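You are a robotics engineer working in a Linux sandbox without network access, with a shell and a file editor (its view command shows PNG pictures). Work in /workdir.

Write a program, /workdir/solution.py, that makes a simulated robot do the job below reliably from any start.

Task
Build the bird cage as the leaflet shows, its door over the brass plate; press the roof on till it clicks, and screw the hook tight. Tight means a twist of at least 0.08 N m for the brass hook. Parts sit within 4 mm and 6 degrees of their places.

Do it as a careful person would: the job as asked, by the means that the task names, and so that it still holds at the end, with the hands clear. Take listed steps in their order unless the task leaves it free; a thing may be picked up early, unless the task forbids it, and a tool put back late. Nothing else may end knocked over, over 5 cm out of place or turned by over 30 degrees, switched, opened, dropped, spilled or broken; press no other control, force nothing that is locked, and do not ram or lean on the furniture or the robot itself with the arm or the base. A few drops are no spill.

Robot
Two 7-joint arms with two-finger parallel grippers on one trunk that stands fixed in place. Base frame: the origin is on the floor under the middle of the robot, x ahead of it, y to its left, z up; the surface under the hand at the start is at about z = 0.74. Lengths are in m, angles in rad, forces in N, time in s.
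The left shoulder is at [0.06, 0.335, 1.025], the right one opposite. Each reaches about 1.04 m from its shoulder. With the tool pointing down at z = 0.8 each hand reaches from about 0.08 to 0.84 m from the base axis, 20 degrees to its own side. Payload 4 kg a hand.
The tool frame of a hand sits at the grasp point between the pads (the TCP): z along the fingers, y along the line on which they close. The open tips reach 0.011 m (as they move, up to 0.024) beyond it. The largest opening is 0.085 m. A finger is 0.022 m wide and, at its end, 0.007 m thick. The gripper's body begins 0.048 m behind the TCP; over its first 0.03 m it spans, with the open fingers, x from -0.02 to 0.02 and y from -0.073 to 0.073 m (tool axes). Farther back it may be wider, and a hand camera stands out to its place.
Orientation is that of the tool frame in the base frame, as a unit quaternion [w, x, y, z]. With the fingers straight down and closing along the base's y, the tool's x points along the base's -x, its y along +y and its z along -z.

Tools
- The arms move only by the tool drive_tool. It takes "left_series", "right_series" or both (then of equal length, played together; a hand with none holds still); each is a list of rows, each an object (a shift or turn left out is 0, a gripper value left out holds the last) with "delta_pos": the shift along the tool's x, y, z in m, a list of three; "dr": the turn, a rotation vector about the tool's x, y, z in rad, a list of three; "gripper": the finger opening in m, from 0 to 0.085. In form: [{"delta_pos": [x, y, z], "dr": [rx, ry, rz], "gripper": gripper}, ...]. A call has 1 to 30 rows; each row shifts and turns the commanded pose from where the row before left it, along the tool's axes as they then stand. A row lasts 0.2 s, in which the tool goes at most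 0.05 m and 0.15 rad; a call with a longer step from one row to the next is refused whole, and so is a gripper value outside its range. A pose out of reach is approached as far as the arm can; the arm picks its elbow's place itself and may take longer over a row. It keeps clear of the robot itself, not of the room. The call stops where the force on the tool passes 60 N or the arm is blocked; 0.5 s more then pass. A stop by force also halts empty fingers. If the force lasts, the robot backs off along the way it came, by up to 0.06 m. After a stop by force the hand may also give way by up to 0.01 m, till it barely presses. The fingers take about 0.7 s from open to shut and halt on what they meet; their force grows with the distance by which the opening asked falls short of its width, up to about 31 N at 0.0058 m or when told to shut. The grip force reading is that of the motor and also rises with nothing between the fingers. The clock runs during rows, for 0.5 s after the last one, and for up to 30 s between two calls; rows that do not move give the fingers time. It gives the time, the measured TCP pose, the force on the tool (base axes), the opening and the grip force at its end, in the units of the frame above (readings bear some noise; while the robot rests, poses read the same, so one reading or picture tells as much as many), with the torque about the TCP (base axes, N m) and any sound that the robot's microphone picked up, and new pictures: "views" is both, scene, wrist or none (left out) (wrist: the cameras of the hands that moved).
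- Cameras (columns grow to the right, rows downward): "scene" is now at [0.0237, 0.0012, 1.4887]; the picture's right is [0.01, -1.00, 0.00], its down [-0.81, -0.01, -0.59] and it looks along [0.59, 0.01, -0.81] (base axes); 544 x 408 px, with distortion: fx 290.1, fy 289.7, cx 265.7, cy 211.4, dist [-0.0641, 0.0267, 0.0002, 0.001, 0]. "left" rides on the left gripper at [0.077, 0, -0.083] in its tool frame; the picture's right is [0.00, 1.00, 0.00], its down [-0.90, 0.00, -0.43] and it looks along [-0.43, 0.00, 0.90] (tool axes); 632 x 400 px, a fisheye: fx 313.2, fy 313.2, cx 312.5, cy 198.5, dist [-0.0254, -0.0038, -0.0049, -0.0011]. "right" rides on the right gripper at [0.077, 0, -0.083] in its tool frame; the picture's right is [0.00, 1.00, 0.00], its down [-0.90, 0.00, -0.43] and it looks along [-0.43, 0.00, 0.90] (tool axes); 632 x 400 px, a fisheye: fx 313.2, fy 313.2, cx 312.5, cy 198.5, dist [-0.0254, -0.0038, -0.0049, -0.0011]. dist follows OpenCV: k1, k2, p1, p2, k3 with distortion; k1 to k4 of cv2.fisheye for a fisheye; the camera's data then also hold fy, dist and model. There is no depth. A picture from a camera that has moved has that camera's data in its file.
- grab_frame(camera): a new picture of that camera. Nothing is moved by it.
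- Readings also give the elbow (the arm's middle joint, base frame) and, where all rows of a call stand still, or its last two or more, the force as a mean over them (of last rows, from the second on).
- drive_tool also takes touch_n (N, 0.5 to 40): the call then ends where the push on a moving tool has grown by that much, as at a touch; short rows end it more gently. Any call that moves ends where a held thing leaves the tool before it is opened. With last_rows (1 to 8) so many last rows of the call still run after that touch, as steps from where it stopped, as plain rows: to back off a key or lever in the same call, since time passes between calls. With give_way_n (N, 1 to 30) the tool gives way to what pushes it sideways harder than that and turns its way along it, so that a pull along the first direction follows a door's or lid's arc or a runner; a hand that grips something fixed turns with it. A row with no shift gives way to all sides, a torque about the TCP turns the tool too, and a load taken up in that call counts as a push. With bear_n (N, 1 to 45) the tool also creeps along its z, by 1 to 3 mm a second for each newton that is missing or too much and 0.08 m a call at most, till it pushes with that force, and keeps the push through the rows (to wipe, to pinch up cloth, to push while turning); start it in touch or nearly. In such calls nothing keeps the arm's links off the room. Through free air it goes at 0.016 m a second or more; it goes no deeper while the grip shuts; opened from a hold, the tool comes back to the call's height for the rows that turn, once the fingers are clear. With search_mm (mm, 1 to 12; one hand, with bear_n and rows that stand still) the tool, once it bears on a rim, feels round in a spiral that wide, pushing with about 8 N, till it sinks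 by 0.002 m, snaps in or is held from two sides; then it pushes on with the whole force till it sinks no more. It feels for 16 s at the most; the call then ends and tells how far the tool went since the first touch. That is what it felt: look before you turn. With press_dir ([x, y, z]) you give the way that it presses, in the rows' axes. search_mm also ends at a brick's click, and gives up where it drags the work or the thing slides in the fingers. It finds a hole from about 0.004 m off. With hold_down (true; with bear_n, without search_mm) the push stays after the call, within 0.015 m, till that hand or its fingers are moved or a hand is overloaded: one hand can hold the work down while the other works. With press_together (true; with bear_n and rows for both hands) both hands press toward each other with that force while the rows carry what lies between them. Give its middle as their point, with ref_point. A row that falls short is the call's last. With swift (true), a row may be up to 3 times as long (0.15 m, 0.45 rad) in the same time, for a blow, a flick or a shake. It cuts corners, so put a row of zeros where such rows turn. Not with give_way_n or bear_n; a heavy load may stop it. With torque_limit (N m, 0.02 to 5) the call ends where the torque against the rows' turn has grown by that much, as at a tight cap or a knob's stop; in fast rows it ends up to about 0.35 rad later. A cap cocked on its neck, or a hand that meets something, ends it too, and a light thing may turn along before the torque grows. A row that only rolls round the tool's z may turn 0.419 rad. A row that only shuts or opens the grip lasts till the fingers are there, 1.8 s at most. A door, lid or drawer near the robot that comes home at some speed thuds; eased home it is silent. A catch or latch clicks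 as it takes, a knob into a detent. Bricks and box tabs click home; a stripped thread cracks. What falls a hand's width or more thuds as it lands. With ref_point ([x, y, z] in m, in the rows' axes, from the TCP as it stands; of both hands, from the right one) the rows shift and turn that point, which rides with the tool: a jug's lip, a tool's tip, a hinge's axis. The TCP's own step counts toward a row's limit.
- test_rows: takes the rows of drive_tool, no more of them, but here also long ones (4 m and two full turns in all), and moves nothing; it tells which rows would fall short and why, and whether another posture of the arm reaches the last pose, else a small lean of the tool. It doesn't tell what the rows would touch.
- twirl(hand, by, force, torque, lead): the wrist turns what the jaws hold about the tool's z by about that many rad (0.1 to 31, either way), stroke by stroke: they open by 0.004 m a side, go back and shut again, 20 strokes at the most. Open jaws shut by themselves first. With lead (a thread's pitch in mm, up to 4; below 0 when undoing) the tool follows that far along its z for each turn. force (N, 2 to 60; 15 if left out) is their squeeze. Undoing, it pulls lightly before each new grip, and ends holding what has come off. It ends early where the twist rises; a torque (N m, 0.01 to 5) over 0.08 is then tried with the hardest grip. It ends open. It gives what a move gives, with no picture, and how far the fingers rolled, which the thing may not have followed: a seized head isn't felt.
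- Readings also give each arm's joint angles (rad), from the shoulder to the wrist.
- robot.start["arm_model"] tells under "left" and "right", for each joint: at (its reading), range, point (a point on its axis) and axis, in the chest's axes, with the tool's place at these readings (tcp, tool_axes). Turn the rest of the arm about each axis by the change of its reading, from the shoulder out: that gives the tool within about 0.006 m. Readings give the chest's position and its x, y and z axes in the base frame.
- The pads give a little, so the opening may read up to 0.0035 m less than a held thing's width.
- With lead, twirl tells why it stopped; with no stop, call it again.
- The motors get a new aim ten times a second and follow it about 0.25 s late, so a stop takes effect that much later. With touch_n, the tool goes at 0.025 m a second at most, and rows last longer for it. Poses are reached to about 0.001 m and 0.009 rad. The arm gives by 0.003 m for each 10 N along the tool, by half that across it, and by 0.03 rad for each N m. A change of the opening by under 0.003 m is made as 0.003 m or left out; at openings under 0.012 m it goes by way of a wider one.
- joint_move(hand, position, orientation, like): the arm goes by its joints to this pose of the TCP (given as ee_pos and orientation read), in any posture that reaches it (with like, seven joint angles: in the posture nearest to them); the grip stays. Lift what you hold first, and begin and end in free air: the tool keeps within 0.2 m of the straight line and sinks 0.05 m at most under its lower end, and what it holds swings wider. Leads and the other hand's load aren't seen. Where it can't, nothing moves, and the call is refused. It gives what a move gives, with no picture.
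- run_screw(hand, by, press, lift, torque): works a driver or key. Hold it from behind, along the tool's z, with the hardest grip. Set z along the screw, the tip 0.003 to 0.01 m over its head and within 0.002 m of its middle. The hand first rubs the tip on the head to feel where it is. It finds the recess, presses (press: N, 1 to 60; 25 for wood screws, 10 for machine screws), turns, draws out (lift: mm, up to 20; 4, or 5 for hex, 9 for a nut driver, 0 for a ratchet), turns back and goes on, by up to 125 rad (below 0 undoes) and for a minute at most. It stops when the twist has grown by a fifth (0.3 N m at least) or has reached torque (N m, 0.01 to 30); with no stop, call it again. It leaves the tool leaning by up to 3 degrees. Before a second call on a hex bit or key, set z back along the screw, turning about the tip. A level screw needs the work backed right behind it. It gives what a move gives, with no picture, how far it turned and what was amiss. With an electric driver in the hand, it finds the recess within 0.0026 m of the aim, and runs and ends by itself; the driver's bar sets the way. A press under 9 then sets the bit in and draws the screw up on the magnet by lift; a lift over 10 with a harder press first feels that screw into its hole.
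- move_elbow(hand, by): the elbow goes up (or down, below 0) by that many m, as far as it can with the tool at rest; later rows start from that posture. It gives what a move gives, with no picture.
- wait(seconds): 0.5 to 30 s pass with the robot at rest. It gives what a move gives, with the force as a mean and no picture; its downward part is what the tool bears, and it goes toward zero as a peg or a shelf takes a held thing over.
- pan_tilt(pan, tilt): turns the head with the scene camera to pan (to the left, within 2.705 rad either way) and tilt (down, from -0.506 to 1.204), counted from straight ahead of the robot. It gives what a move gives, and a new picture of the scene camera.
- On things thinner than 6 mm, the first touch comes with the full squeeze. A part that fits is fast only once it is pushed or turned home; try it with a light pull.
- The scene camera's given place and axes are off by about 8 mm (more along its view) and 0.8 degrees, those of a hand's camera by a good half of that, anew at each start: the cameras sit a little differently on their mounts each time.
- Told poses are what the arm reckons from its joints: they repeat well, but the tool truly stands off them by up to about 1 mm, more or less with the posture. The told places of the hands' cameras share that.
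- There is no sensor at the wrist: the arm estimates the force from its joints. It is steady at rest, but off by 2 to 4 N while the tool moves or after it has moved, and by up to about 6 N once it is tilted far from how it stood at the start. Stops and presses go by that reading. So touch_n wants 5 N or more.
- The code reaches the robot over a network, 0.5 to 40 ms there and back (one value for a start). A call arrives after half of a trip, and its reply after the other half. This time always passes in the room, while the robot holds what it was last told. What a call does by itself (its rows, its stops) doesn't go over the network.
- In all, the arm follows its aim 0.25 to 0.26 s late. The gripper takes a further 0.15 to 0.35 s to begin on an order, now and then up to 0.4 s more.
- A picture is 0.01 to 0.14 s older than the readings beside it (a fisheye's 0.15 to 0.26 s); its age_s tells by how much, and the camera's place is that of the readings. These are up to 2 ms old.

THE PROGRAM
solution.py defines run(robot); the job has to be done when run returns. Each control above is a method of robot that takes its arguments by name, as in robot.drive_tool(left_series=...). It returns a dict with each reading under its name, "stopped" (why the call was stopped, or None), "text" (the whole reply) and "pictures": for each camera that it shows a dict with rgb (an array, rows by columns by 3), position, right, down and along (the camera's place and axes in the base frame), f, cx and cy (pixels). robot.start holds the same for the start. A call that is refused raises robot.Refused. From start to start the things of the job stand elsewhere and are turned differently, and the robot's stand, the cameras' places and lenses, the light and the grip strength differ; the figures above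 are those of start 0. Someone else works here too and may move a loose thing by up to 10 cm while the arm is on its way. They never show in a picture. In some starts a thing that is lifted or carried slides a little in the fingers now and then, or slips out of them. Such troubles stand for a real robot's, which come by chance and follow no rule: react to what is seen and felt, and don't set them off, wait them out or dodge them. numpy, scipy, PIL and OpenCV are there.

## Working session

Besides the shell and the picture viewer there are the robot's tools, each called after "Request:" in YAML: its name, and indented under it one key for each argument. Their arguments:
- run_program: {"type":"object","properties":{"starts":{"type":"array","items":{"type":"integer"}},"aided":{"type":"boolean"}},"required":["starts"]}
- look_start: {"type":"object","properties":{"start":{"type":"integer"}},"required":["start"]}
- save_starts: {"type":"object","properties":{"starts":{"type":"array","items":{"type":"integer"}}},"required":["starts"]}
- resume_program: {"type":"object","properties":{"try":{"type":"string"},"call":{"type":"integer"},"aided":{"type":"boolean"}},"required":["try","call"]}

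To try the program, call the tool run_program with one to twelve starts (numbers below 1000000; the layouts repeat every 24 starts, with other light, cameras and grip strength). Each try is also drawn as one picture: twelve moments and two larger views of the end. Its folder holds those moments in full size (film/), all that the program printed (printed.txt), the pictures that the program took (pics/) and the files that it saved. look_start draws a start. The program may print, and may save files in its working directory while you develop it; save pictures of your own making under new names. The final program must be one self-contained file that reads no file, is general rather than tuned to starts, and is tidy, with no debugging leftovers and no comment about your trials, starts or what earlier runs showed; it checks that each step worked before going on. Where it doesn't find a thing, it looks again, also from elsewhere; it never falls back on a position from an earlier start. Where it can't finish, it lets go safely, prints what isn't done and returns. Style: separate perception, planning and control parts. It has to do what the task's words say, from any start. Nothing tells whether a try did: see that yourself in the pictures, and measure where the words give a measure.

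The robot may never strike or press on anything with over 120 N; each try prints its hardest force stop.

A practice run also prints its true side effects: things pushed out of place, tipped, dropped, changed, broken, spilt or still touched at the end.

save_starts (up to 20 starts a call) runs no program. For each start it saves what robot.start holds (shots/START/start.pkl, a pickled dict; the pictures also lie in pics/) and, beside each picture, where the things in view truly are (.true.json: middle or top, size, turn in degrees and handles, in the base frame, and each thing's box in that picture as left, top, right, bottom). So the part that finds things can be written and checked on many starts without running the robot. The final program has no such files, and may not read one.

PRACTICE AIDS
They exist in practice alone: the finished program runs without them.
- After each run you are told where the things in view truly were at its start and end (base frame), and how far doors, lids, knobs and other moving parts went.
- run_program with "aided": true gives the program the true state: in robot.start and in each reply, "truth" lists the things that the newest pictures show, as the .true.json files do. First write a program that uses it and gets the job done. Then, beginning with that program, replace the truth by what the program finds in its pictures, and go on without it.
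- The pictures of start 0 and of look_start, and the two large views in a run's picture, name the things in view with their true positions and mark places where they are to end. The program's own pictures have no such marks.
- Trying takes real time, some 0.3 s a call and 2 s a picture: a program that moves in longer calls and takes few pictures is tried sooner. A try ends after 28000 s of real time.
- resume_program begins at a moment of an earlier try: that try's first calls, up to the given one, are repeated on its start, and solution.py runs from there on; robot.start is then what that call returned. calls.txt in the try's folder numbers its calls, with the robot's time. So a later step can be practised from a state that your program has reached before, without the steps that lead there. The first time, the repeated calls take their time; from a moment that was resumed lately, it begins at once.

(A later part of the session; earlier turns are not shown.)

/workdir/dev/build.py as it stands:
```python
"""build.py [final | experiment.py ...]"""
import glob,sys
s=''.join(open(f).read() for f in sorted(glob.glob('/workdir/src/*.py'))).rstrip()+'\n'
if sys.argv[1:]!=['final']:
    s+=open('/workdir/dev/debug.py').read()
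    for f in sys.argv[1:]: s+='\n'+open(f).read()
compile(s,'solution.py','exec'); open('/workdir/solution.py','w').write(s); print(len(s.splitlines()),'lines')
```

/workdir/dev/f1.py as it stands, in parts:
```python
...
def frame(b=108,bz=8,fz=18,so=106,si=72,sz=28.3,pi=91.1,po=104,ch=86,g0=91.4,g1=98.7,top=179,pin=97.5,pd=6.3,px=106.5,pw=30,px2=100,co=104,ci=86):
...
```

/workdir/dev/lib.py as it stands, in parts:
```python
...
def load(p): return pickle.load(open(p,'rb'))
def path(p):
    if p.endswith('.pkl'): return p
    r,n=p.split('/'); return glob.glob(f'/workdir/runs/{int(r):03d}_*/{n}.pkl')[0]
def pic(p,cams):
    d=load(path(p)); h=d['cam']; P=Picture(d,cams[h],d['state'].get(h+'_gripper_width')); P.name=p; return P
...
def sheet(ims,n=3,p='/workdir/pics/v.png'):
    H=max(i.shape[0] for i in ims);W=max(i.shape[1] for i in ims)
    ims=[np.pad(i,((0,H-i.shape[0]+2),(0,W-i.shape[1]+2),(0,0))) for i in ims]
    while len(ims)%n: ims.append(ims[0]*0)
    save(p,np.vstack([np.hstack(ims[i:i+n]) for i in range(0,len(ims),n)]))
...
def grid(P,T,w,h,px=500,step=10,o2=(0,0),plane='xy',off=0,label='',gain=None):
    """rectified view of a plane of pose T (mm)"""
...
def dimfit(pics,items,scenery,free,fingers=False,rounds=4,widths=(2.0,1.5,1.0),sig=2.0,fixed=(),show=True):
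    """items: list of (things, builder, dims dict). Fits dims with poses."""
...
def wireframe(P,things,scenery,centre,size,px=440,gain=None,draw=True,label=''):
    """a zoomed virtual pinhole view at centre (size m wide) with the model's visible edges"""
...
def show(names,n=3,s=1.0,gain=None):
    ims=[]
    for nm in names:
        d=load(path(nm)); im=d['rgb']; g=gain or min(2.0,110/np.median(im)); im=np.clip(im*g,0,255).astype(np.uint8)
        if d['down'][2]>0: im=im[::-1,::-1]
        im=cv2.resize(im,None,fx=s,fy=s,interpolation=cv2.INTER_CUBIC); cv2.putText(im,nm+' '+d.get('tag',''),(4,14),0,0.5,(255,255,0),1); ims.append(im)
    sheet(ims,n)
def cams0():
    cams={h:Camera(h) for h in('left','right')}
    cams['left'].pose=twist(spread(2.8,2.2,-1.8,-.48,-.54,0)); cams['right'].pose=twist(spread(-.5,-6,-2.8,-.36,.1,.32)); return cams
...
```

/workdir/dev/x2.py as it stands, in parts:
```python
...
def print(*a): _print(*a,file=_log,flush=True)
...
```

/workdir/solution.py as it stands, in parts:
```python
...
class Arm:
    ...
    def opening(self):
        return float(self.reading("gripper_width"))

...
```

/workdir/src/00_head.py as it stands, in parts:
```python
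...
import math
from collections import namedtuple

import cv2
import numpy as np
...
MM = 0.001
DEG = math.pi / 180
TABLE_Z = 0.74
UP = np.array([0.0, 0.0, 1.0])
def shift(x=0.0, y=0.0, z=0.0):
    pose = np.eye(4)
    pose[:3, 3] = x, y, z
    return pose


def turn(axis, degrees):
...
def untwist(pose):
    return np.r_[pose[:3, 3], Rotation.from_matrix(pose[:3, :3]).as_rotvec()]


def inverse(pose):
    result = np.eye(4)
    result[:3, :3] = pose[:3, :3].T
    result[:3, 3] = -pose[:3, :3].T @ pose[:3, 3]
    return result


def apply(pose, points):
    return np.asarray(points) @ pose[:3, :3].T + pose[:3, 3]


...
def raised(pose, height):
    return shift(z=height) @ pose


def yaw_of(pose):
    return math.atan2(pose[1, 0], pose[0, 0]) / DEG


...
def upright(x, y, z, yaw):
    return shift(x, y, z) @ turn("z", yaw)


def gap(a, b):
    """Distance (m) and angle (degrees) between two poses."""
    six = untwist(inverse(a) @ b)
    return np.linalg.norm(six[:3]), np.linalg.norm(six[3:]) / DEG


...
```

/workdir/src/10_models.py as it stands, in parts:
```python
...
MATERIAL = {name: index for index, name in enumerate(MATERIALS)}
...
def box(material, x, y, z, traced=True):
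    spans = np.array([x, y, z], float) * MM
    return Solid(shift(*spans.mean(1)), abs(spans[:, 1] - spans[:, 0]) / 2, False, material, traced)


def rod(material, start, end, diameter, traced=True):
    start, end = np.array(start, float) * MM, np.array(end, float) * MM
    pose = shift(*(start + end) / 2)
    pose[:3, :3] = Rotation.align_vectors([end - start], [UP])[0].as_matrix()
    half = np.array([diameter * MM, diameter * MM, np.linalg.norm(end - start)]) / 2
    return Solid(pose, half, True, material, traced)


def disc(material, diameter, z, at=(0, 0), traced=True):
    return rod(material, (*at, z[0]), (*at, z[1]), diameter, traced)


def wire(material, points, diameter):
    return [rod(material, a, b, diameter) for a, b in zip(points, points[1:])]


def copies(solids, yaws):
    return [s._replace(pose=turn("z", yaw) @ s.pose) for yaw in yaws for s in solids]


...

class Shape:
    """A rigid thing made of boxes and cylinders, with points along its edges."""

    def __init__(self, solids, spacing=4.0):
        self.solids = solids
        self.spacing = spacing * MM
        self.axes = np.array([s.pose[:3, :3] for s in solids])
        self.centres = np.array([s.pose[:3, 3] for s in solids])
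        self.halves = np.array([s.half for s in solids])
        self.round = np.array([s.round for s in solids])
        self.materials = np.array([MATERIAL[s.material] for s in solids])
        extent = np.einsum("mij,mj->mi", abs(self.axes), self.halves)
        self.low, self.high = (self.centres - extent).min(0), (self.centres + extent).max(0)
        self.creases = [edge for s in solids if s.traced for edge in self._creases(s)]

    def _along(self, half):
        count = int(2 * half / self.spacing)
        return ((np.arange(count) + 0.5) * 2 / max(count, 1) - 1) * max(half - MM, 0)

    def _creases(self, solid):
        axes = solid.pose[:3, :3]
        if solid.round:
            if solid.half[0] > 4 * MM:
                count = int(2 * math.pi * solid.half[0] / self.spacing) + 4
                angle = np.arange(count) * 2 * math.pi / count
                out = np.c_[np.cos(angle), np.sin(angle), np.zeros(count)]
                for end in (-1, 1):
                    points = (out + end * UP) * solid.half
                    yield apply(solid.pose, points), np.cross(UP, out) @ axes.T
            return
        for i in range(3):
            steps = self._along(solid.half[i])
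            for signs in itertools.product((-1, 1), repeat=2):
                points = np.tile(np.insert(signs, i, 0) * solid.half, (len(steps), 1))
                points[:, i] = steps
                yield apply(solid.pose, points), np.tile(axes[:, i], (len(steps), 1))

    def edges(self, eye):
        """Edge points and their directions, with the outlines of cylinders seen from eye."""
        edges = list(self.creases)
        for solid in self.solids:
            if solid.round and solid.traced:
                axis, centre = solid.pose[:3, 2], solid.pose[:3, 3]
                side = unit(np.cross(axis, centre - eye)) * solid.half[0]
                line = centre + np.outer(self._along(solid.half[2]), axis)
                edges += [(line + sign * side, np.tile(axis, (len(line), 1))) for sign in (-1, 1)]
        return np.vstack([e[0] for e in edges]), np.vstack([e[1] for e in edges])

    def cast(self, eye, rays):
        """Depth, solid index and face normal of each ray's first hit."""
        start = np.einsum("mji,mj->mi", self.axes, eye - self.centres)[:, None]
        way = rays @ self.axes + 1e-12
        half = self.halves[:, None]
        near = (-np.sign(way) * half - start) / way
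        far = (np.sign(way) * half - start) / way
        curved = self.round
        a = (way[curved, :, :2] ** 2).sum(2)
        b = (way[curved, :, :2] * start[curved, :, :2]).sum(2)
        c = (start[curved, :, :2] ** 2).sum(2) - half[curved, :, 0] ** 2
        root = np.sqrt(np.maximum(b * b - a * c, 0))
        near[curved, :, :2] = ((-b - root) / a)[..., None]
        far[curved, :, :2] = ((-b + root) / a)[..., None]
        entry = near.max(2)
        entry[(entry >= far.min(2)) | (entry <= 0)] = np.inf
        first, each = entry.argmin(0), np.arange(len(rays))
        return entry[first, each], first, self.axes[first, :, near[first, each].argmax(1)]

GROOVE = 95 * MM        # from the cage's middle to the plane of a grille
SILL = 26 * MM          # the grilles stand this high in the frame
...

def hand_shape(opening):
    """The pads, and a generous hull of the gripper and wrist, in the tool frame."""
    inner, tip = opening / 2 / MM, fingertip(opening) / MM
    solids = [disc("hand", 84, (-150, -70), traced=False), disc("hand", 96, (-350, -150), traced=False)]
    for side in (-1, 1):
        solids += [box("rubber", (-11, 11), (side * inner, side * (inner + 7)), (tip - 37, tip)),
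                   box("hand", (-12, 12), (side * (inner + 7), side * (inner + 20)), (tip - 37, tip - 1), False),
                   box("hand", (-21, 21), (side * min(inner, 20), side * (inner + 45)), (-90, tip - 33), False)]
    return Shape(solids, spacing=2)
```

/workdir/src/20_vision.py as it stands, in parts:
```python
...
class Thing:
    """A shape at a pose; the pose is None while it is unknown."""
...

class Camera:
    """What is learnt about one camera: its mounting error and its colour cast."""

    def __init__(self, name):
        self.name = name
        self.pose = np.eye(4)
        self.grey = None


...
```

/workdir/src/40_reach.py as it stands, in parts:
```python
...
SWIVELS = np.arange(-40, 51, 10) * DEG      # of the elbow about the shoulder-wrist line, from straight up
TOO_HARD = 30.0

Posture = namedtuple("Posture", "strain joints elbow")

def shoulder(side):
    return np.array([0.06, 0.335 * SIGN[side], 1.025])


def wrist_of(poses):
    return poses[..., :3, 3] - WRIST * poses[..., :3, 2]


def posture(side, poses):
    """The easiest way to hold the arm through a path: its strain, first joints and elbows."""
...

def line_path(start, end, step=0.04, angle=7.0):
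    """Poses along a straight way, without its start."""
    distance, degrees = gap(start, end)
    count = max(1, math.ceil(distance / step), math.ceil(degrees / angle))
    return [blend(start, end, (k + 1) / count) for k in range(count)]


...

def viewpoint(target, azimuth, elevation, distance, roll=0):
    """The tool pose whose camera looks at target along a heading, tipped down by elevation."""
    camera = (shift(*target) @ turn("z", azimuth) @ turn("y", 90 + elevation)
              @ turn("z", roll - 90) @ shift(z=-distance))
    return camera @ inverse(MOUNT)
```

View /workdir/pics/v.png

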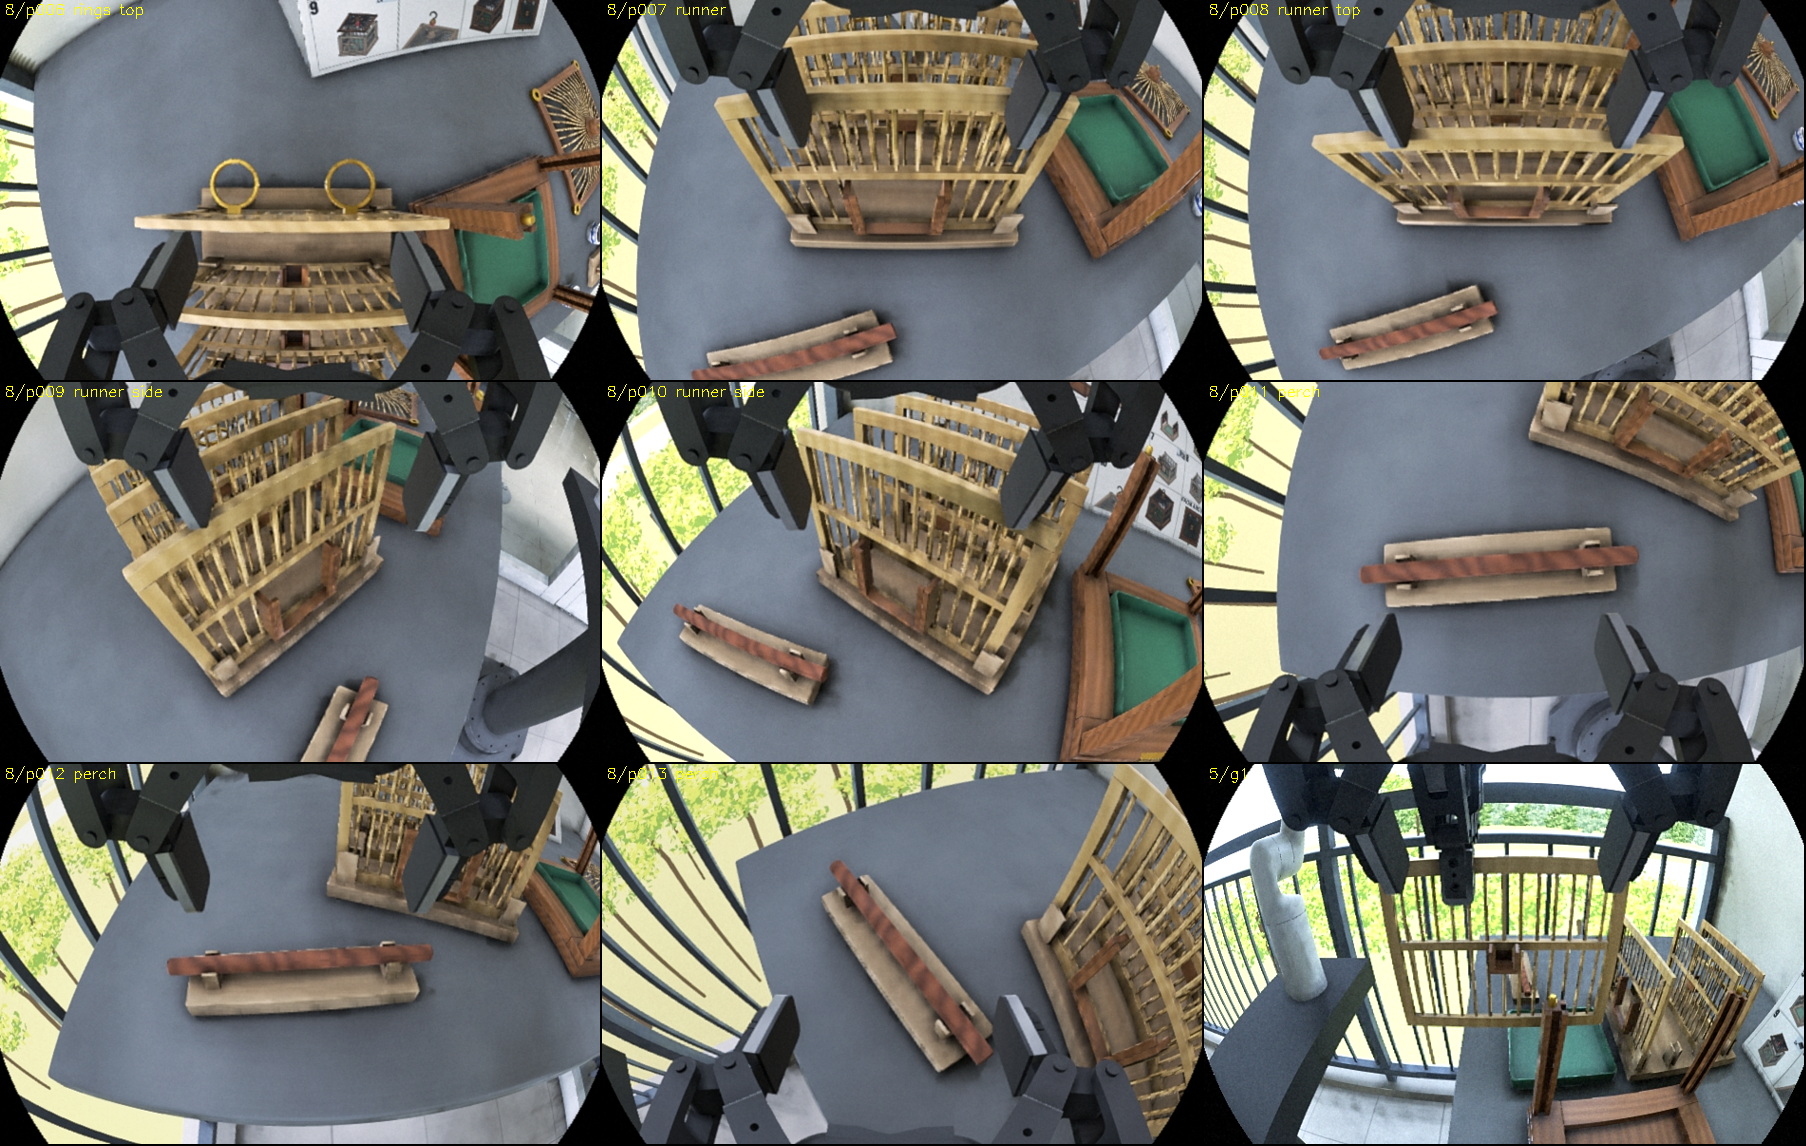

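```bash
cd /workdir && cat > dev/f2.py <<'EOF'
exec(open('/workdir/dev/lib.py').read())
import inspect
def defaults(f): return {k:v.default for k,v in inspect.signature(f).parameters.items()}
c=cams0()
T={}
for i in range(6,14):
    for t in load(path('8/p%03d'%i))['truth']: T[t['name'],tuple(t['centre'])]=t
for t in T.values(): print(t['name'],t['centre'],t['size'],t['yaw'])
P={i:pic('8/p%03d'%i,c) for i in range(6,14)}
rk=upright(.679,.23,.74,-107)
back=rk@shift(0,.075,.018); front=upright(.594,.262,.758,-107)@shift(0,.005,0)
ims=[grid(P[6],back,150,75,750,5,(0,20),'xy',100,'rings z100'),grid(P[6],back,150,75,750,5,(0,20),'xy',90,'rings z90'),
 grid(P[7],front,150,100,750,5,(0,45),'xz',-13,'runner n-13'),grid(P[10],front,150,100,750,5,(0,45),'xz',-13,'runner n-13'),
 grid(P[8],front,100,40,750,5,(0,-5),'xy',68,'runner z68'),grid(P[7],front,100,40,750,5,(0,-5),'xy',68,'runner z68')]
sheet(ims,2)
EOF
python3 dev/f2.py
```

```text
side grille [0.653, 0.238, 0.832] [0.18, 0.02, 0.148] -107.0
side grille [0.705, 0.223, 0.832] [0.18, 0.02, 0.148] -107.0
back grille [0.771, 0.204, 0.832] [0.18, 0.047, 0.148] -107.0
front grille [0.595, 0.262, 0.832] [0.18, 0.016, 0.148] -107.0
sliding door [0.466, -0.299, 0.794] [0.058, 0.022, 0.072] -90.0
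floor pan [0.615, -0.019, 0.769] [0.14, 0.14, 0.022] -90.0
wooden perch [0.511, 0.378, 0.772] [0.18, 0.012, 0.012] -86.0
seed cup [0.48, -0.171, 0.755] [0.037, 0.037, 0.031] -105.0
seed cup [0.55, -0.269, 0.755] [0.037, 0.037, 0.031] -101.0
cage roof [0.728, -0.295, 0.771] [0.216, 0.216, 0.063] -78.0
brass hook [0.476, -0.369, 0.79] [0.038, 0.026, 0.063] 0.0
grille holder [0.679, 0.23, 0.765] [0.2, 0.2, 0.05] -107.0
cage frame [0.615, -0.02, 0.834] [0.216, 0.216, 0.189] -90.0
perch holder [0.511, 0.378, 0.757] [0.16, 0.044, 0.034] -86.0
door holder [0.475, -0.324, 0.761] [0.13, 0.06, 0.042] -90.0
cage leaflet [0.993, -0.059, 0.873] [0.42, 0.193, 0.265] -88.0
front grille [0.594, 0.262, 0.832] [0.18, 0.016, 0.148] -107.0
```

View /workdir/pics/v.png

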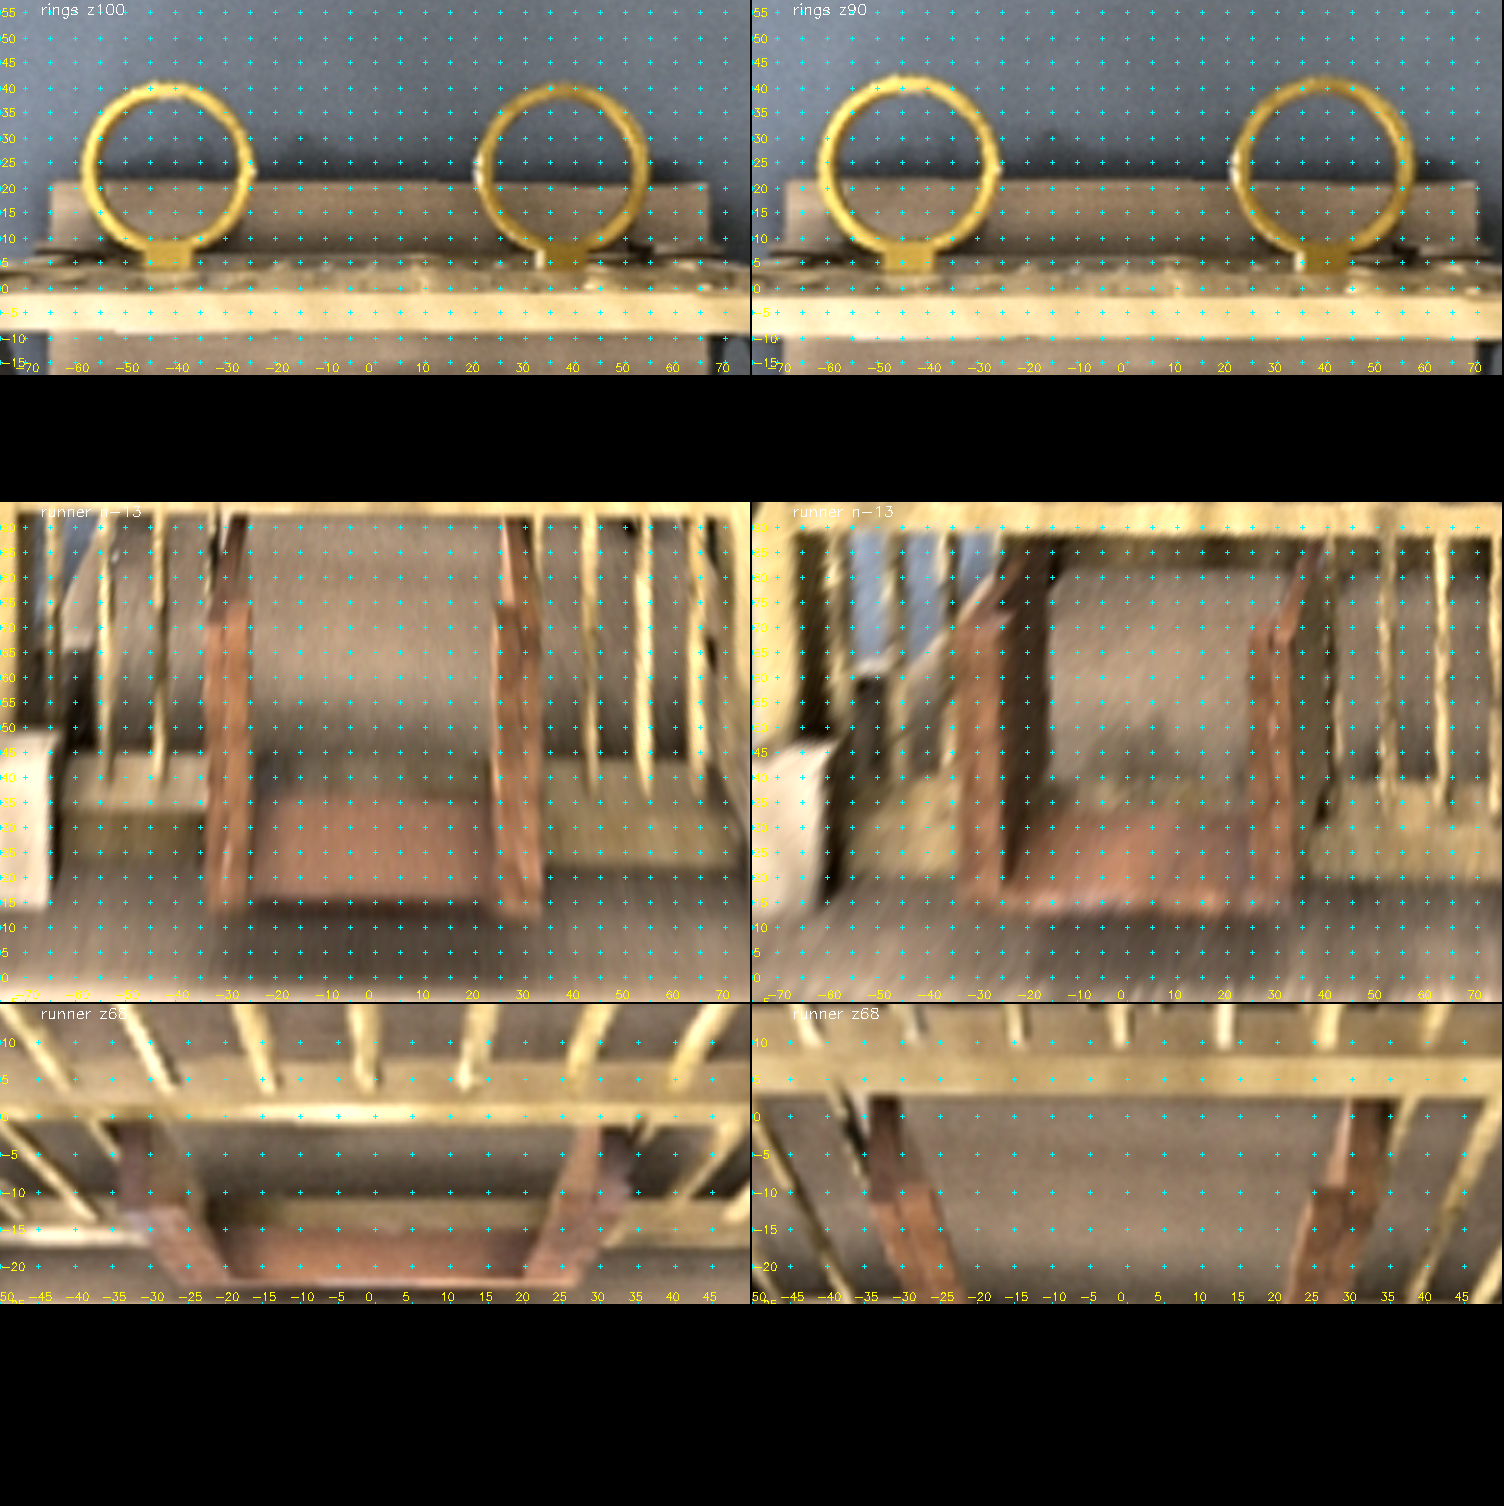

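```bash
cd /workdir
python3 - <<'EOF'
import re
p='/workdir/src/10_models.py'; s=open(p).read()
a=s.index('class Shape:'); 
s=s[:a]+'''class Shape:
    """A rigid thing made of boxes and cylinders, with points along its edges."""

    def __init__(self, solids, spacing=4.0):
        self.solids, self.spacing = solids, spacing
        self.axes = np.array([s.pose[:3, :3] for s in solids])
        self.centres = np.array([s.pose[:3, 3] for s in solids])
        self.halves = np.array([s.half for s in solids])
        self.round = np.array([s.round for s in solids])
        self.materials = np.array([MATERIAL[s.material] for s in solids])
        extent = np.einsum("mij,mj->mi", abs(self.axes), self.halves)
        self.low, self.high = (self.centres - extent).min(0), (self.centres + extent).max(0)

    @cached_property
    def creases(self):
        return [edge for solid in self.solids if solid.traced for edge in self._creases(solid)]

    @cached_property
    def cloud(self):
        """Points all over the shape, for judging clearances."""
        points = [edge[0] for solid in self.solids for edge in self._creases(solid)]
        points += [s.pose[:3, 3] + np.outer(self._along(s.half[2]), s.pose[:3, 2]) for s in self.solids if s.round]
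        points = np.vstack(points)
        return points[np.unique(np.floor(points / (6 * MM)), axis=0, return_index=True)[1]]

    def _along(self, half):
        count = int(2 * half / (self.spacing * MM))
        return ((np.arange(count) + 0.5) * 2 / max(count, 1) - 1) * max(half - MM, 0)

    def _creases(self, solid):
        axes = solid.pose[:3, :3]
        if solid.round:
            if solid.half[0] > 4 * MM:
                count = int(2 * math.pi * solid.half[0] / (self.spacing * MM)) + 4
                angle = np.arange(count) * 2 * math.pi / count
                out = np.c_[np.cos(angle), np.sin(angle), np.zeros(count)]
                for end in (-1, 1):
                    points = (out + end * UP) * solid.half
                    yield apply(solid.pose, points), np.cross(UP, out) @ axes.T
            return
        for i in range(3):
            steps = self._along(solid.half[i])
            for signs in itertools.product((-1, 1), repeat=2):
                points = np.tile((signs[:i] + (0,) + signs[i:]) * solid.half, (len(steps), 1))
                points[:, i] = steps
                yield apply(solid.pose, points), np.tile(axes[:, i], (len(steps), 1))

    def distance(self, points, limit=0.03):
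        """The distance to the nearest of the points, up to a limit; below 0 inside."""
        points = points[((points > self.low - limit) & (points < self.high + limit)).all(1)]
        local = abs((points - self.centres[:, None]) @ self.axes)
        local[self.round, :, 0] = np.hypot(local[self.round, :, 0], local[self.round, :, 1])
        local[self.round, :, 1] = -1
        excess = local - self.halves[:, None]
        distances = np.linalg.norm(np.maximum(excess, 0), axis=2) + np.minimum(excess.max(2), 0)
        return distances.min(initial=limit)

'''+s[s.index('    def edges(self, eye):'):]
a=s.index('GROOVE = 95')
s=s[:a]+'''GROOVE = 95.05 * MM     # from the cage's middle to the plane of a grille
SILL = 28 * MM          # the grilles stand this high in the frame
RECESS = 18 * MM        # and the floor pan this high
POST_TOP = 179 * MM
PIN_TOP = 189 * MM
PIN = 97.6              # mm from the middle to a pin or eyelet, along each axis
QUARTERS = (0, 90, 180, 270)

FRAME = Shape(
    [box("wood", (-107.5, 107.5), (-107.5, 107.5), (0, 10)),
     box("wood", (-80, 80), (-80, 80), (10, 18), traced=False),
     box("brass", (-106.5, -100), (-30, 30), (15, 28.3))]
    + copies([box("wood", (71.7, 106), (-106, 71.7), (10, 28)),
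              box("wood", (91.1, 104), (91.1, 104), (28, 179)),
              box("wood", (86.2, 91.1), (98.7, 104), (28, 179)),
              box("wood", (98.7, 104), (86.2, 91.1), (28, 179)),
              box("wood", (86.2, 91.4), (86.2, 91.4), (28, 179)),
              disc("brass", 6.2, (179, 189), (PIN, PIN))], QUARTERS), spacing=6)

PAN = Shape([box("green", (-69, 69), (-69, 69), (0, 3), traced=False)]
            + copies([box("green", (67, 70), (-65, 65), (0, 22))], QUARTERS), spacing=6)

GRILLE_TOP = 148 * MM
BARS = np.arange(-6, 7) * 12.5


def grille(extras, opening=0):
    """x runs along a grille, y through it and z up from its foot."""
    rails = [box("bamboo", (-90, 90), (-3, 3), (136, 148)),
             box("bamboo", (-80, 80), (-3, 3), (78, 85)),
             box("bamboo", (-80, 80), (-3, 3), (0, 10))]
    stiles = [box("bamboo", x, (-3, 3), (0, 136)) for x in both((80, 90))]
    bars = [rod("bamboo", (x, 0, 85 if abs(x) < opening else 10), (x, 0, 136), 3, traced=False)
            for x in BARS]
    return Shape(rails + stiles + bars + extras, spacing=5)


RING = np.array([43.5, 24.5, 82])       # middle of a cup ring on the back grille
RING_ANGLES = np.linspace(0, 2 * math.pi, 17)

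SIDE_GRILLE = grille([box("wood", (-11, 11), (3, 17), (64, 68))]
                     + [box("wood", x, (3, 17), (68, 82)) for x in both((7.5, 11))])
BACK_GRILLE = grille([part for side in (-1, 1) for part in wire(
    "brass", [RING * (side, 1, 1) + (18 * math.cos(a), 18 * math.sin(a), 0) for a in RING_ANGLES], 3)])
FRONT_GRILLE = grille([box("wood", (-34, 34), (-13, -3), (12, 16))]
                      + [box("wood", x, (-13, -3), (16, 70)) for x in both((29.7, 34))]
                      + [box("wood", x, (-13, -10), (16, 70)) for x in both((25, 29.7))], opening=28)

SHELF = 18 * MM         # top of each holder's base plate
SLOTS = np.array([-83.5, -35, 20, 75]) * MM
RACK = Shape([box("pine", (-100, 100), (-100, 100), (0, 18))]
             + [box("pine", x, (slot / MM + y[0], slot / MM + y[1]), (18, 50), traced=False)
                for slot in SLOTS for x in both((75, 92)) for y in both((3.5, 7.5))], spacing=6)

PERCH = Shape([rod("wood", (-90, 0, 0), (90, 0, 0), 12)])
PERCH_HOLDER = Shape([box("pine", (-80, 80), (-22, 22), (0, 18))]
                     + [box("pine", x, y, (18, 34), traced=False) for x in both((55, 66)) for y in both((6.5, 10))])

CUP = Shape([disc("china", 30, (0, 11), traced=False), disc("blue", 37, (11, 27), traced=False),
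             disc("china", 37, (27, 31)), disc("hollow", 30, (30, 31.05))], spacing=3)

DOOR = Shape([box("wood", (-29, 29), (-2, 2), (61, 72)), box("wood", (-22, 22), (-2, 2), (0, 8)),
              box("brass", (-6, 6), (-20, -2), (55, 69))]
             + [box("wood", x, (-2, 2), (0, 61)) for x in both((22, 29))]
             + [rod("bamboo", (x, 0, 8), (x, 0, 61), 3, traced=False) for x in (-11, 0, 11)], spacing=3)
DOOR_HOLDER = Shape([box("pine", (-65, 65), (-30, 30), (0, 18))]
                    + [box("pine", (-54, 4), y, (18, 42)) for y in both((3, 7))])

HOOK = Shape([disc("brass", 26, (0, 14))]
             + wire("brass", [(0, 0, 14), (0, 0, 25)]
                    + [(16 * math.cos(a * DEG), 0, 45 + 16 * math.sin(a * DEG)) for a in range(-60, 211, 30)], 4.5),
             spacing=3)

ROOF = Shape([disc("wood", 39, (30, 35)), disc("wood", 27, (35, 52)), disc("brass", 5.5, (52, 63))]
             + copies([box("wood", (90, 104), (-90, 90), (0, 9)),
                       disc("brass", 21, (0, 10), (PIN, PIN)),
                       disc("hollow", 9, (9, 10.05), (PIN, PIN))]
                      + [rod("bamboo", (17, y / 5, 31), (92, y, 11), 3, traced=False) for y in np.arange(-6, 7) * 14.5],
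                      QUARTERS))

TABLE = Shape([box("table", (430, 1120), (-600, 550), (700, 740), traced=False)])


def fingertip(opening):
    """How far the fingertips reach beyond the TCP at this opening."""
    return 0.011 + math.sqrt(0.0572 ** 2 - (opening / 2 - 0.005) ** 2) - 0.0432


@lru_cache(maxsize=None)
def hand_shape(opening):
    """The gripper, its camera and the wrist, in the tool frame."""
    inner, tip = opening / 2 / MM, fingertip(opening) / MM
    hull = [box("hand", (-20, 20), (-42, 42), (-90, -48)), disc("hand", 78, (-310, -88)),
            box("hand", (-58, -36), (-15, 15), (-118, -78)), box("hand", (36, 100), (-15, 15), (-120, -78)),
            box("hand", (35, 78), (-47, 47), (-167, -133))]
    pads = []
    for side in (-1, 1):
        pads += [box("rubber", (-11, 11), (side * inner, side * (inner + 7)), (tip - 37, tip))]
        hull += [box("hand", (-11, 11), (side * (inner + 7), side * (inner + 14)), (tip - 37, tip - 4)),
                 box("hand", (-18, 18), (side * inner, side * (inner + 31)), (tip - 54, tip - 35)),
                 box("hand", (-20, 20), (side * (inner + 5), side * (inner / 2 + 52)), (-55, tip - 52)),
                 box("hand", (-20, 20), (side * 20, side * (inner / 5 + 65)), (-92, -45))]
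    return Shape(pads + [solid._replace(traced=False) for solid in hull], spacing=2)


'''
open(p,'w').write(s)
p='/workdir/src/00_head.py'; s=open(p).read()
s=s.replace('from collections import namedtuple\n','from collections import namedtuple\nfrom functools import cached_property, lru_cache\n')
open(p,'w').write(s)
p='/workdir/src/20_vision.py'; s=open(p).read()
s=s.replace('hand_shape(opening)\n','hand_shape(round(opening, 4))\n')
s=s.replace('''class Camera:''','''class Group(Thing):
    """Things that are fitted as one body, about a pose of its own."""

    def __init__(self, members, pose):
        self.members = {member: inverse(pose) @ member.pose for member in members}
        solids = [solid._replace(pose=place @ solid.pose)
                  for member, place in self.members.items() for solid in member.shape.solids]
        super().__init__(members[0].name, Shape(solids, members[0].shape.spacing), pose)

    def commit(self):
        for member, place in self.members.items():
            member.pose = self.pose @ place


class Camera:''')
open(p,'w').write(s)
p='/workdir/src/40_reach.py'; s=open(p).read()
a=s.index('def line_path'); b=s.index('def viewpoint')
s=s[:a]+'''def line_path(start, end, step=0.04, angle=7.0, long_way=False):
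    """Poses along a straight way, without its start. The long way turns the other way round."""
    six = untwist(inverse(start) @ end)
    degrees = np.linalg.norm(six[3:]) / DEG
    if long_way:
        six[3:] *= 1 - 360 / degrees
        degrees = 360 - degrees
    count = max(1, math.ceil(np.linalg.norm(six[:3]) / step), math.ceil(degrees / angle))
    shares = np.arange(1, count + 1)[:, None] / count
    steps = np.tile(np.eye(4), (count, 1, 1))
    steps[:, :3, 3], steps[:, :3, :3] = shares * six[:3], Rotation.from_rotvec(shares * six[3:]).as_matrix()
    return list(start @ steps)


def lofted(side, pose):
    """The pose lifted clear of all that stands on the table, and drawn in till it is within easy reach."""
    pose = raised(pose, max(TRAVEL_Z - pose[2, 3], 0))
    line = wrist_of(pose) - shoulder(side)
    level = np.linalg.norm(line[:2])
    allowed = math.sqrt(max(0.71 ** 2 - line[2] ** 2, 0))
    return shift(*line[:2] * (min(allowed / level, 1) - 1)) @ pose


'''+s[b:]
s=s.replace('TOO_HARD = 30.0\n','TOO_HARD = 30.0\nTRAVEL_Z = 1.03\n')
open(p,'w').write(s)
EOF
cat > src/50_plans.py <<'EOF'
# ======================================================================================
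# Planning: grips, transfers, views and the way of the rack
# ======================================================================================

CARRY_Z = TABLE_Z + PIN_TOP + 8 * MM    # a carried part's underside passes this high
BACK_OFF = 0.04                         # the last stretch to a grip runs along the fingers

# width: of the part between the pads; opening: of the fingers on their way to it;
# poses: tool poses in the part's frame, each with its cost; turns: yaws at which the part looks the same.
Grips = namedtuple("Grips", "width opening poses turns")
Transfer = namedtuple("Transfer", "cost side grip turn goal long_way joints")


def pinch(x, y, z, width, yaw=0, lean=0, camera=1):
    """A tool pose from above with the middle of its fingertips at (x, y, z).

    It closes across the direction yaw; lean tips the wrist toward that direction,
    and camera tells whether the camera rides on that side (1) or on the other (-1).
    """
    return (shift(x * MM, y * MM, z * MM) @ turn("z", yaw) @ turn("y", lean) @ turn("z", 90 - 90 * camera)
            @ turn("x", 180) @ shift(z=-fingertip(width)))


def dip(lean):
    """How far a leaning fingertip's corner lies under its middle, in mm."""
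    return 11 * abs(math.sin(lean * DEG))


PAN_GRIPS = Grips(0.003, 0.03, [(pinch(x, -68.5, 6, 0.003, 0, 0, camera), (x / 40) ** 2)
                                for x in (-20, 0, 20) for camera in (1, -1)], QUARTERS)
GRILLE_GRIPS = Grips(0.006, 0.03, [(pinch(x, 0, 142, 0.006, 0, lean, camera) @ shift(z=0.017),
                                    (x / 25) ** 2 + (lean / 30) ** 2)
                                   for x in (-30, -15, 0, 15, 30) for lean in range(-50, 51, 5)
                                   for camera in (1, -1) if camera * lean > -25], (0,))
CUP_GRIPS = Grips(0.037, 0.06, [(pinch(0, 0, 22, 0.037, 0, lean, camera) @ shift(z=(8 - dip(lean)) * MM),
                                 (lean / 30) ** 2)
                                for lean in (0, 10, 20, 30) for camera in (1, -1)], range(0, 360, 15))
PERCH_GRIPS = Grips(0.012, 0.035, [(pinch(x, 0, dip(lean) - 10, 0.012, 0, lean, camera),
                                    (x / 25) ** 2 + (lean / 20) ** 2)
                                   for x in (-30, -15, 0, 15, 30) for lean in (-15, 0, 15)
                                   for camera in (1, -1)], (0, 180))
DOOR_GRIPS = Grips(0.012, 0.03, [(pinch(0, -3.5 - 11 * math.cos(lean * DEG), 56, 0.012, -90, lean, camera),
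                                  ((lean - 40) / 20) ** 2)
                                 for lean in range(20, 56, 5) for camera in (1, -1)], (0,))
ROOF_GRIPS = Grips(0.027, 0.06, [(pinch(0, 0, 37, 0.027, yaw, lean, camera) @ shift(z=-dip(lean) * MM),
                                  (lean / 10) ** 2)
                                 for yaw in (0, 45) for lean in (0, 10, 20) for camera in (1, -1)], QUARTERS)
HOOK_GRIPS = Grips(0.026, 0.05, [(pinch(0, 0, 3, 0.026), 0)], (0, 180))


class Clutter:
    """The things that a hand has to keep clear of."""

    def __init__(self, things):
        self.points = np.vstack([apply(t.pose, t.shape.cloud) for t in things if t.pose is not None])

    def clearance(self, shape, poses, limit=0.03):
        return min(shape.distance(apply(inverse(pose), self.points), limit) for pose in poses)

    def crowding(self, poses, opening):
        """A cost that grows as a hand at these poses comes near to anything."""
        return (max(0.012 - self.clearance(hand_shape(opening), poses, 0.012), 0) / 0.002) ** 2


def at_height(pose, z):
    return raised(pose, z - pose[2, 3])


def carry_height(shape, goal):
    return max(CARRY_Z - shape.low[2], goal[2, 3] + 0.022)


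def stop_cost(side, clutter, part_pose, grip, height, opening):
    """How hard it is to take or set down a part, straight from or to the carrying height."""
    low, high = part_pose @ grip, at_height(part_pose, height) @ grip
    strain = posture(side, [low, low @ shift(z=-BACK_OFF), high]).strain
    if strain > TOO_HARD:
        return np.inf
    return strain + clutter.crowding([low] + line_path(low, high, 0.045)[:3], opening)


def plan_transfer(sides, part, goal, grips, things):
    """The easiest hand, grip and way to take a part to its goal, or None."""
    clutter = Clutter([thing for thing in things if thing is not part])
    height = carry_height(part.shape, goal)
    options = []
    for side, (grip, cost) in itertools.product(sides, grips.poses):
        goals = [(stop_cost(side, clutter, goal @ turn("z", yaw), grip, height, grips.width + 0.008), yaw)
                 for yaw in grips.turns]
        if min(goals)[0] < TOO_HARD:
            picks = [(stop_cost(side, clutter, part.pose @ turn("z", yaw), grip, height, grips.opening), yaw)
                     for yaw in grips.turns]
            options += [(cost + a + b, cost + a + b, side, grip, turn("z", first), goal @ turn("z", last))
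                        for a, first in picks for b, last in goals if a + b < TOO_HARD]
    best = None
    for cost, _, side, grip, spin, end in sorted(options, key=lambda option: option[0])[:60]:
        start = part.pose @ spin
        low, high, over = start @ grip, at_height(start, height) @ grip, at_height(end, height) @ grip
        for long_way in (False, True)[:1 + (gap(high, over)[1] > 60)]:
            way = [lofted(side, high), high, low @ shift(z=-BACK_OFF), low, high]
            way += line_path(high, over, 0.08, 15, long_way) + [end @ grip]
            strain, joints, _ = posture(side, way)
            total = cost + strain + len(way) / 20
            if strain < TOO_HARD and (best is None or total < best.cost):
                best = Transfer(total, side, grip, spin, end, long_way, joints)
    return best


def grille_seat(frame, facing):
    """Where a grille stands whose y axis points into the cage, facing that many degrees from its back."""
    return frame @ turn("z", facing - 90) @ shift(0, -GROOVE, SILL)


EOF
cat > dev/truth.py <<'EOF'
def truth_poses(T):
    """name -> list of poses"""
    out={}
    for t in T:
        n=t['name']; x,y,z=t['centre']; yaw=t['yaw']; f=t['foot_top_z'][0]
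        off={'side grille':7,'back grille':20.5,'front grille':-5,'sliding door':-9}.get(n,0)
        if n=='cage frame': yaw+=90
        if n=='wooden perch': f=z
        P=upright(x,y,f,yaw)@shift(0,-off*MM,0)
        L=out.setdefault(n,[])
        if not any(gap(P,Q)[0]<.005 for Q in L): L.append(P)
    return out
def shot_truth(s):
    import json
    T=[]
    for c in('scene','left','right'): T+=json.load(open(f'/workdir/shots/{s}/pics/000_{c}.true.json'))['things']
    return truth_poses(T)
def truth_things(P):
    W={}
    def add(k,shape,pose): W[k]=Thing(k,shape,pose)
    add('frame',FRAME,P['cage frame'][0]); add('pan',PAN,P['floor pan'][0]); add('roof',ROOF,P['cage roof'][0])
    if 'grille holder' in P: rack=P['grille holder'][0]
    else: rack=P['front grille'][0]@shift(0,-SLOTS[0],-SHELF)
    add('rack',RACK,rack)
    for k,sh,sl in zip(('front','side1','side2','back'),(FRONT_GRILLE,SIDE_GRILLE,SIDE_GRILLE,BACK_GRILLE),SLOTS): add(k,sh,rack@shift(0,sl,SHELF))
    add('perch',PERCH,P['wooden perch'][0]); add('pholder',PERCH_HOLDER,P['perch holder'][0])
    add('door',DOOR,P['sliding door'][0]); add('dholder',DOOR_HOLDER,P['door holder'][0]); add('hook',HOOK,P['brass hook'][0])
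    for i,c in enumerate(P['seed cup']): add('cup%d'%(i+1),CUP,c)
    return W
EOF
cat > dev/p1.py <<'EOF'
exec(open('/workdir/dev/lib.py').read()); exec(open('/workdir/dev/truth.py').read())
import time
def desc(p,part):
    if p is None: return 'NONE'
    g=p.grip; lean=math.degrees(math.acos(-g[2,2]))
    return '%s c%.1f at(%.0f,%.0f) lean%.0f camz%+.1f long%d q%s'%(p.side[0],p.cost,g[0,3]/MM,g[1,3]/MM,lean,g[2,0],p.long_way,np.round(p.joints[4:],1))
for s in map(int,sys.argv[1:]):
    W=truth_things(shot_truth(s)); F=W['frame'].pose; print('== layout',s,'rack',W['rack'].pose[:2,3],yaw_of(W['rack'].pose).__round__())
    def do(k,goal,grips,sides):
        t=time.time(); p=plan_transfer(sides,W[k],goal,grips,list(W.values())); print('  ',k,desc(p,W[k]),'%.1fs'%(time.time()-t)); W[k].pose=goal
    both_=('left','right')
    do('pan',F@shift(z=RECESS),PAN_GRIPS,both_)
    old=W['rack'].pose; new=upright(.68,.235,.74,-110)
    for k in('rack','front','side1','side2','back'): W[k].pose=new@inverse(old)@W[k].pose
    do('side1',grille_seat(F,90),GRILLE_GRIPS,['left']); do('side2',grille_seat(F,-90),GRILLE_GRIPS,['left']); do('back',grille_seat(F,180),GRILLE_GRIPS,['left'])
    for k in('rack','front'): W[k].pose=old@inverse(new)@W[k].pose
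    B=W['back'].pose
    do('cup1',B@shift(*(RING*(1,1,1)-(0,0,9))*MM),CUP_GRIPS,both_); do('cup2',B@shift(*(RING*(-1,1,1)-(0,0,9))*MM),CUP_GRIPS,both_)
    do('perch',F@turn('z',90)@shift(z=SILL+.074),PERCH_GRIPS,both_)
    do('front',grille_seat(F,0),GRILLE_GRIPS,['left'])
    do('door',W['front'].pose@shift(0,-.0065,.016),DOOR_GRIPS,both_)
    do('roof',F@shift(z=POST_TOP),ROOF_GRIPS,both_)
    do('hook',F@shift(z=POST_TOP+.052),HOOK_GRIPS,both_)
EOF
python3 dev/p1.py 0 1 2
```

```text
== layout 0 rack [0.75 0.22] -92
   pan l c24.0 at(-0,-68) lean0 camz+0.0 long0 q[ 0.   1.3 -1.9] 0.2s
   side1 l c37.6 at(-3,0) lean20 camz+0.3 long0 q[-0.   1.9  1.7] 0.1s
   side2 l c14.8 at(5,0) lean40 camz-0.6 long0 q[0.5 1.7 1.6] 0.2s
   back NONE 0.0s
   cup1 NONE 0.4s
   cup2 NONE 0.5s
   perch l c11.5 at(-9,-0) lean15 camz+0.3 long0 q[-0.3  1.3  1.8] 0.4s
   front l c2.9 at(-4,-0) lean30 camz-0.5 long0 q[-0.2  1.7 -1.7] 0.3s
   door l c7.2 at(0,-30) lean50 camz-0.8 long0 q[0.9 1.3 1.6] 0.1s
   roof r c1.5 at(5,-0) lean10 camz+0.2 long0 q[-0.   1.4  0.2] 0.1s
   hook NONE 0.0s
== layout 1 rack [0.76 0.24] -88
   pan l c24.0 at(0,-68) lean0 camz+0.0 long0 q[-0.   1.3  1.3] 0.1s
   side1 l c37.6 at(-3,0) lean20 camz+0.3 long0 q[-0.   1.9  1.7] 0.1s
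   side2 l c14.8 at(5,0) lean40 camz-0.6 long0 q[0.5 1.7 1.6] 0.2s
   back NONE 0.0s
   cup1 NONE 0.4s
   cup2 NONE 0.5s
   perch l c11.5 at(9,0) lean15 camz+0.3 long0 q[-0.2  1.6  2.2] 0.4s
   front l c2.8 at(-5,-0) lean35 camz-0.6 long0 q[-0.3  1.6 -1.7] 0.3s
   door l c7.4 at(0,-30) lean55 camz-0.8 long0 q[0.9 1.  1.9] 0.1s
   roof r c1.5 at(5,-0) lean10 camz+0.2 long0 q[ 0.   1.4 -0.1] 0.1s
   hook NONE 0.0sTraceback (most recent call last):
  File "/workdir/dev/p1.py", line 8, in <module>
    W=truth_things(shot_truth(s)); F=W['frame'].pose; print('== layout',s,'rack',W['rack'].pose[:2,3],yaw_of(W['rack'].pose).__round__())
  File "<string>", line 26, in truth_things
KeyError: 'perch holder'
```

```bash
cd /workdir && sed -i 's/if camera \* lean > -25\]/if camera * lean < 25]/' src/50_plans.py && python3 - <<'EOF'
import re
p='/workdir/dev/truth.py'; s=open(p).read()
s=s.replace("add('pholder',PERCH_HOLDER,P['perch holder'][0])","add('pholder',PERCH_HOLDER,raised(P['wooden perch'][0],-.032))")
s=s.replace("add('dholder',DOOR_HOLDER,P['door holder'][0])","add('dholder',DOOR_HOLDER,P['door holder'][0] if 'door holder' in P else P['sliding door'][0]@shift(.025,0,-.018))")
open(p,'w').write(s)
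EOF
cat > dev/p2.py <<'EOF'
exec(open('/workdir/dev/lib.py').read()); exec(open('/workdir/dev/truth.py').read())
W=truth_things(shot_truth(0)); F=W['frame'].pose
for k in ('rack','front','side1','side2','back'): W[k].pose=None
def table(k,goal,grips,side,n=6):
    cl=Clutter([t for t in W.values() if t.name!=k]); h=carry_height(W[k].shape,goal); R=[]
    for g,c in grips.poses:
        for yaw in grips.turns:
            e=goal@turn('z',yaw); low,high=e@g,at_height(e,h)@g
            st=posture(side,[low,high]).strain; span=np.linalg.norm(wrist_of(high)-shoulder(side))
            clr=cl.clearance(hand_shape(grips.width+.008),[low]+line_path(low,high,.045)[:3]) if span<.77 else 0
            R.append((c+min(st,100+span*100)+(max(.012-clr,0)/.002)**2,'%s u%.0f lean%.0f camz%+.1f yaw%d strain %.1f span %.3f clear %.1f'%(k,g[0,3]/MM,math.degrees(math.acos(-g[2,2])),g[2,0],yaw,st,span,clr/MM)))
    for r in sorted(R)[:n]: print(side,r[1])
    W[k].pose=goal
table('pan',F@shift(z=RECESS),PAN_GRIPS,'left',3)
table('side1',grille_seat(F,90),GRILLE_GRIPS,'left'); table('side2',grille_seat(F,-90),GRILLE_GRIPS,'left',3); table('back',grille_seat(F,180),GRILLE_GRIPS,'left')
print(W['side1'].pose,W['back'].pose)
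EOF
python3 dev/p2.py
```

```text
left pan u-0 lean0 camz+0.0 yaw270 strain 0.0 span 0.653 clear 2.3
left pan u0 lean0 camz+0.0 yaw270 strain 0.0 span 0.653 clear 2.3
left pan u-0 lean0 camz+0.0 yaw180 strain 0.0 span 0.674 clear 2.3
left side1 u-3 lean25 camz+0.4 yaw0 strain 0.2 span 0.705 clear 30.0
left side1 u-4 lean30 camz+0.5 yaw0 strain 0.1 span 0.684 clear 30.0
left side1 u-18 lean25 camz+0.4 yaw0 strain 0.0 span 0.696 clear 30.0
left side1 u11 lean30 camz+0.5 yaw0 strain 0.1 span 0.693 clear 30.0
left side1 u-19 lean30 camz+0.5 yaw0 strain 0.1 span 0.675 clear 30.0
left side1 u-5 lean35 camz+0.6 yaw0 strain 0.1 span 0.664 clear 23.2
left side2 u1 lean10 camz+0.2 yaw0 strain 0.0 span 0.672 clear 30.0
left side2 u1 lean10 camz-0.2 yaw0 strain 0.1 span 0.672 clear 30.0
left side2 u2 lean15 camz+0.3 yaw0 strain 0.0 span 0.649 clear 30.0
left back u21 lean50 camz+0.8 yaw0 strain 0.5 span 0.706 clear 12.0
left back u36 lean50 camz+0.8 yaw0 strain 0.3 span 0.704 clear 12.7
left back u21 lean45 camz+0.7 yaw0 strain 2.1 span 0.717 clear 16.7
left back u36 lean45 camz+0.7 yaw0 strain 1.6 span 0.714 clear 16.5
left back u-24 lean50 camz+0.8 yaw0 strain 1.5 span 0.714 clear 12.8
left back u-9 lean45 camz+0.7 yaw0 strain 3.5 span 0.722 clear 11.6
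[[ 1.    0.    0.    0.61]
 [ 0.    1.    0.   -0.12]
 [ 0.    0.    1.    0.77]
 [ 0.    0.    0.    1.  ]] [[ 0.   -1.    0.    0.71]
 [ 1.    0.    0.   -0.02]
 [ 0.    0.    1.    0.77]
 [ 0.    0.    0.    1.  ]]
```

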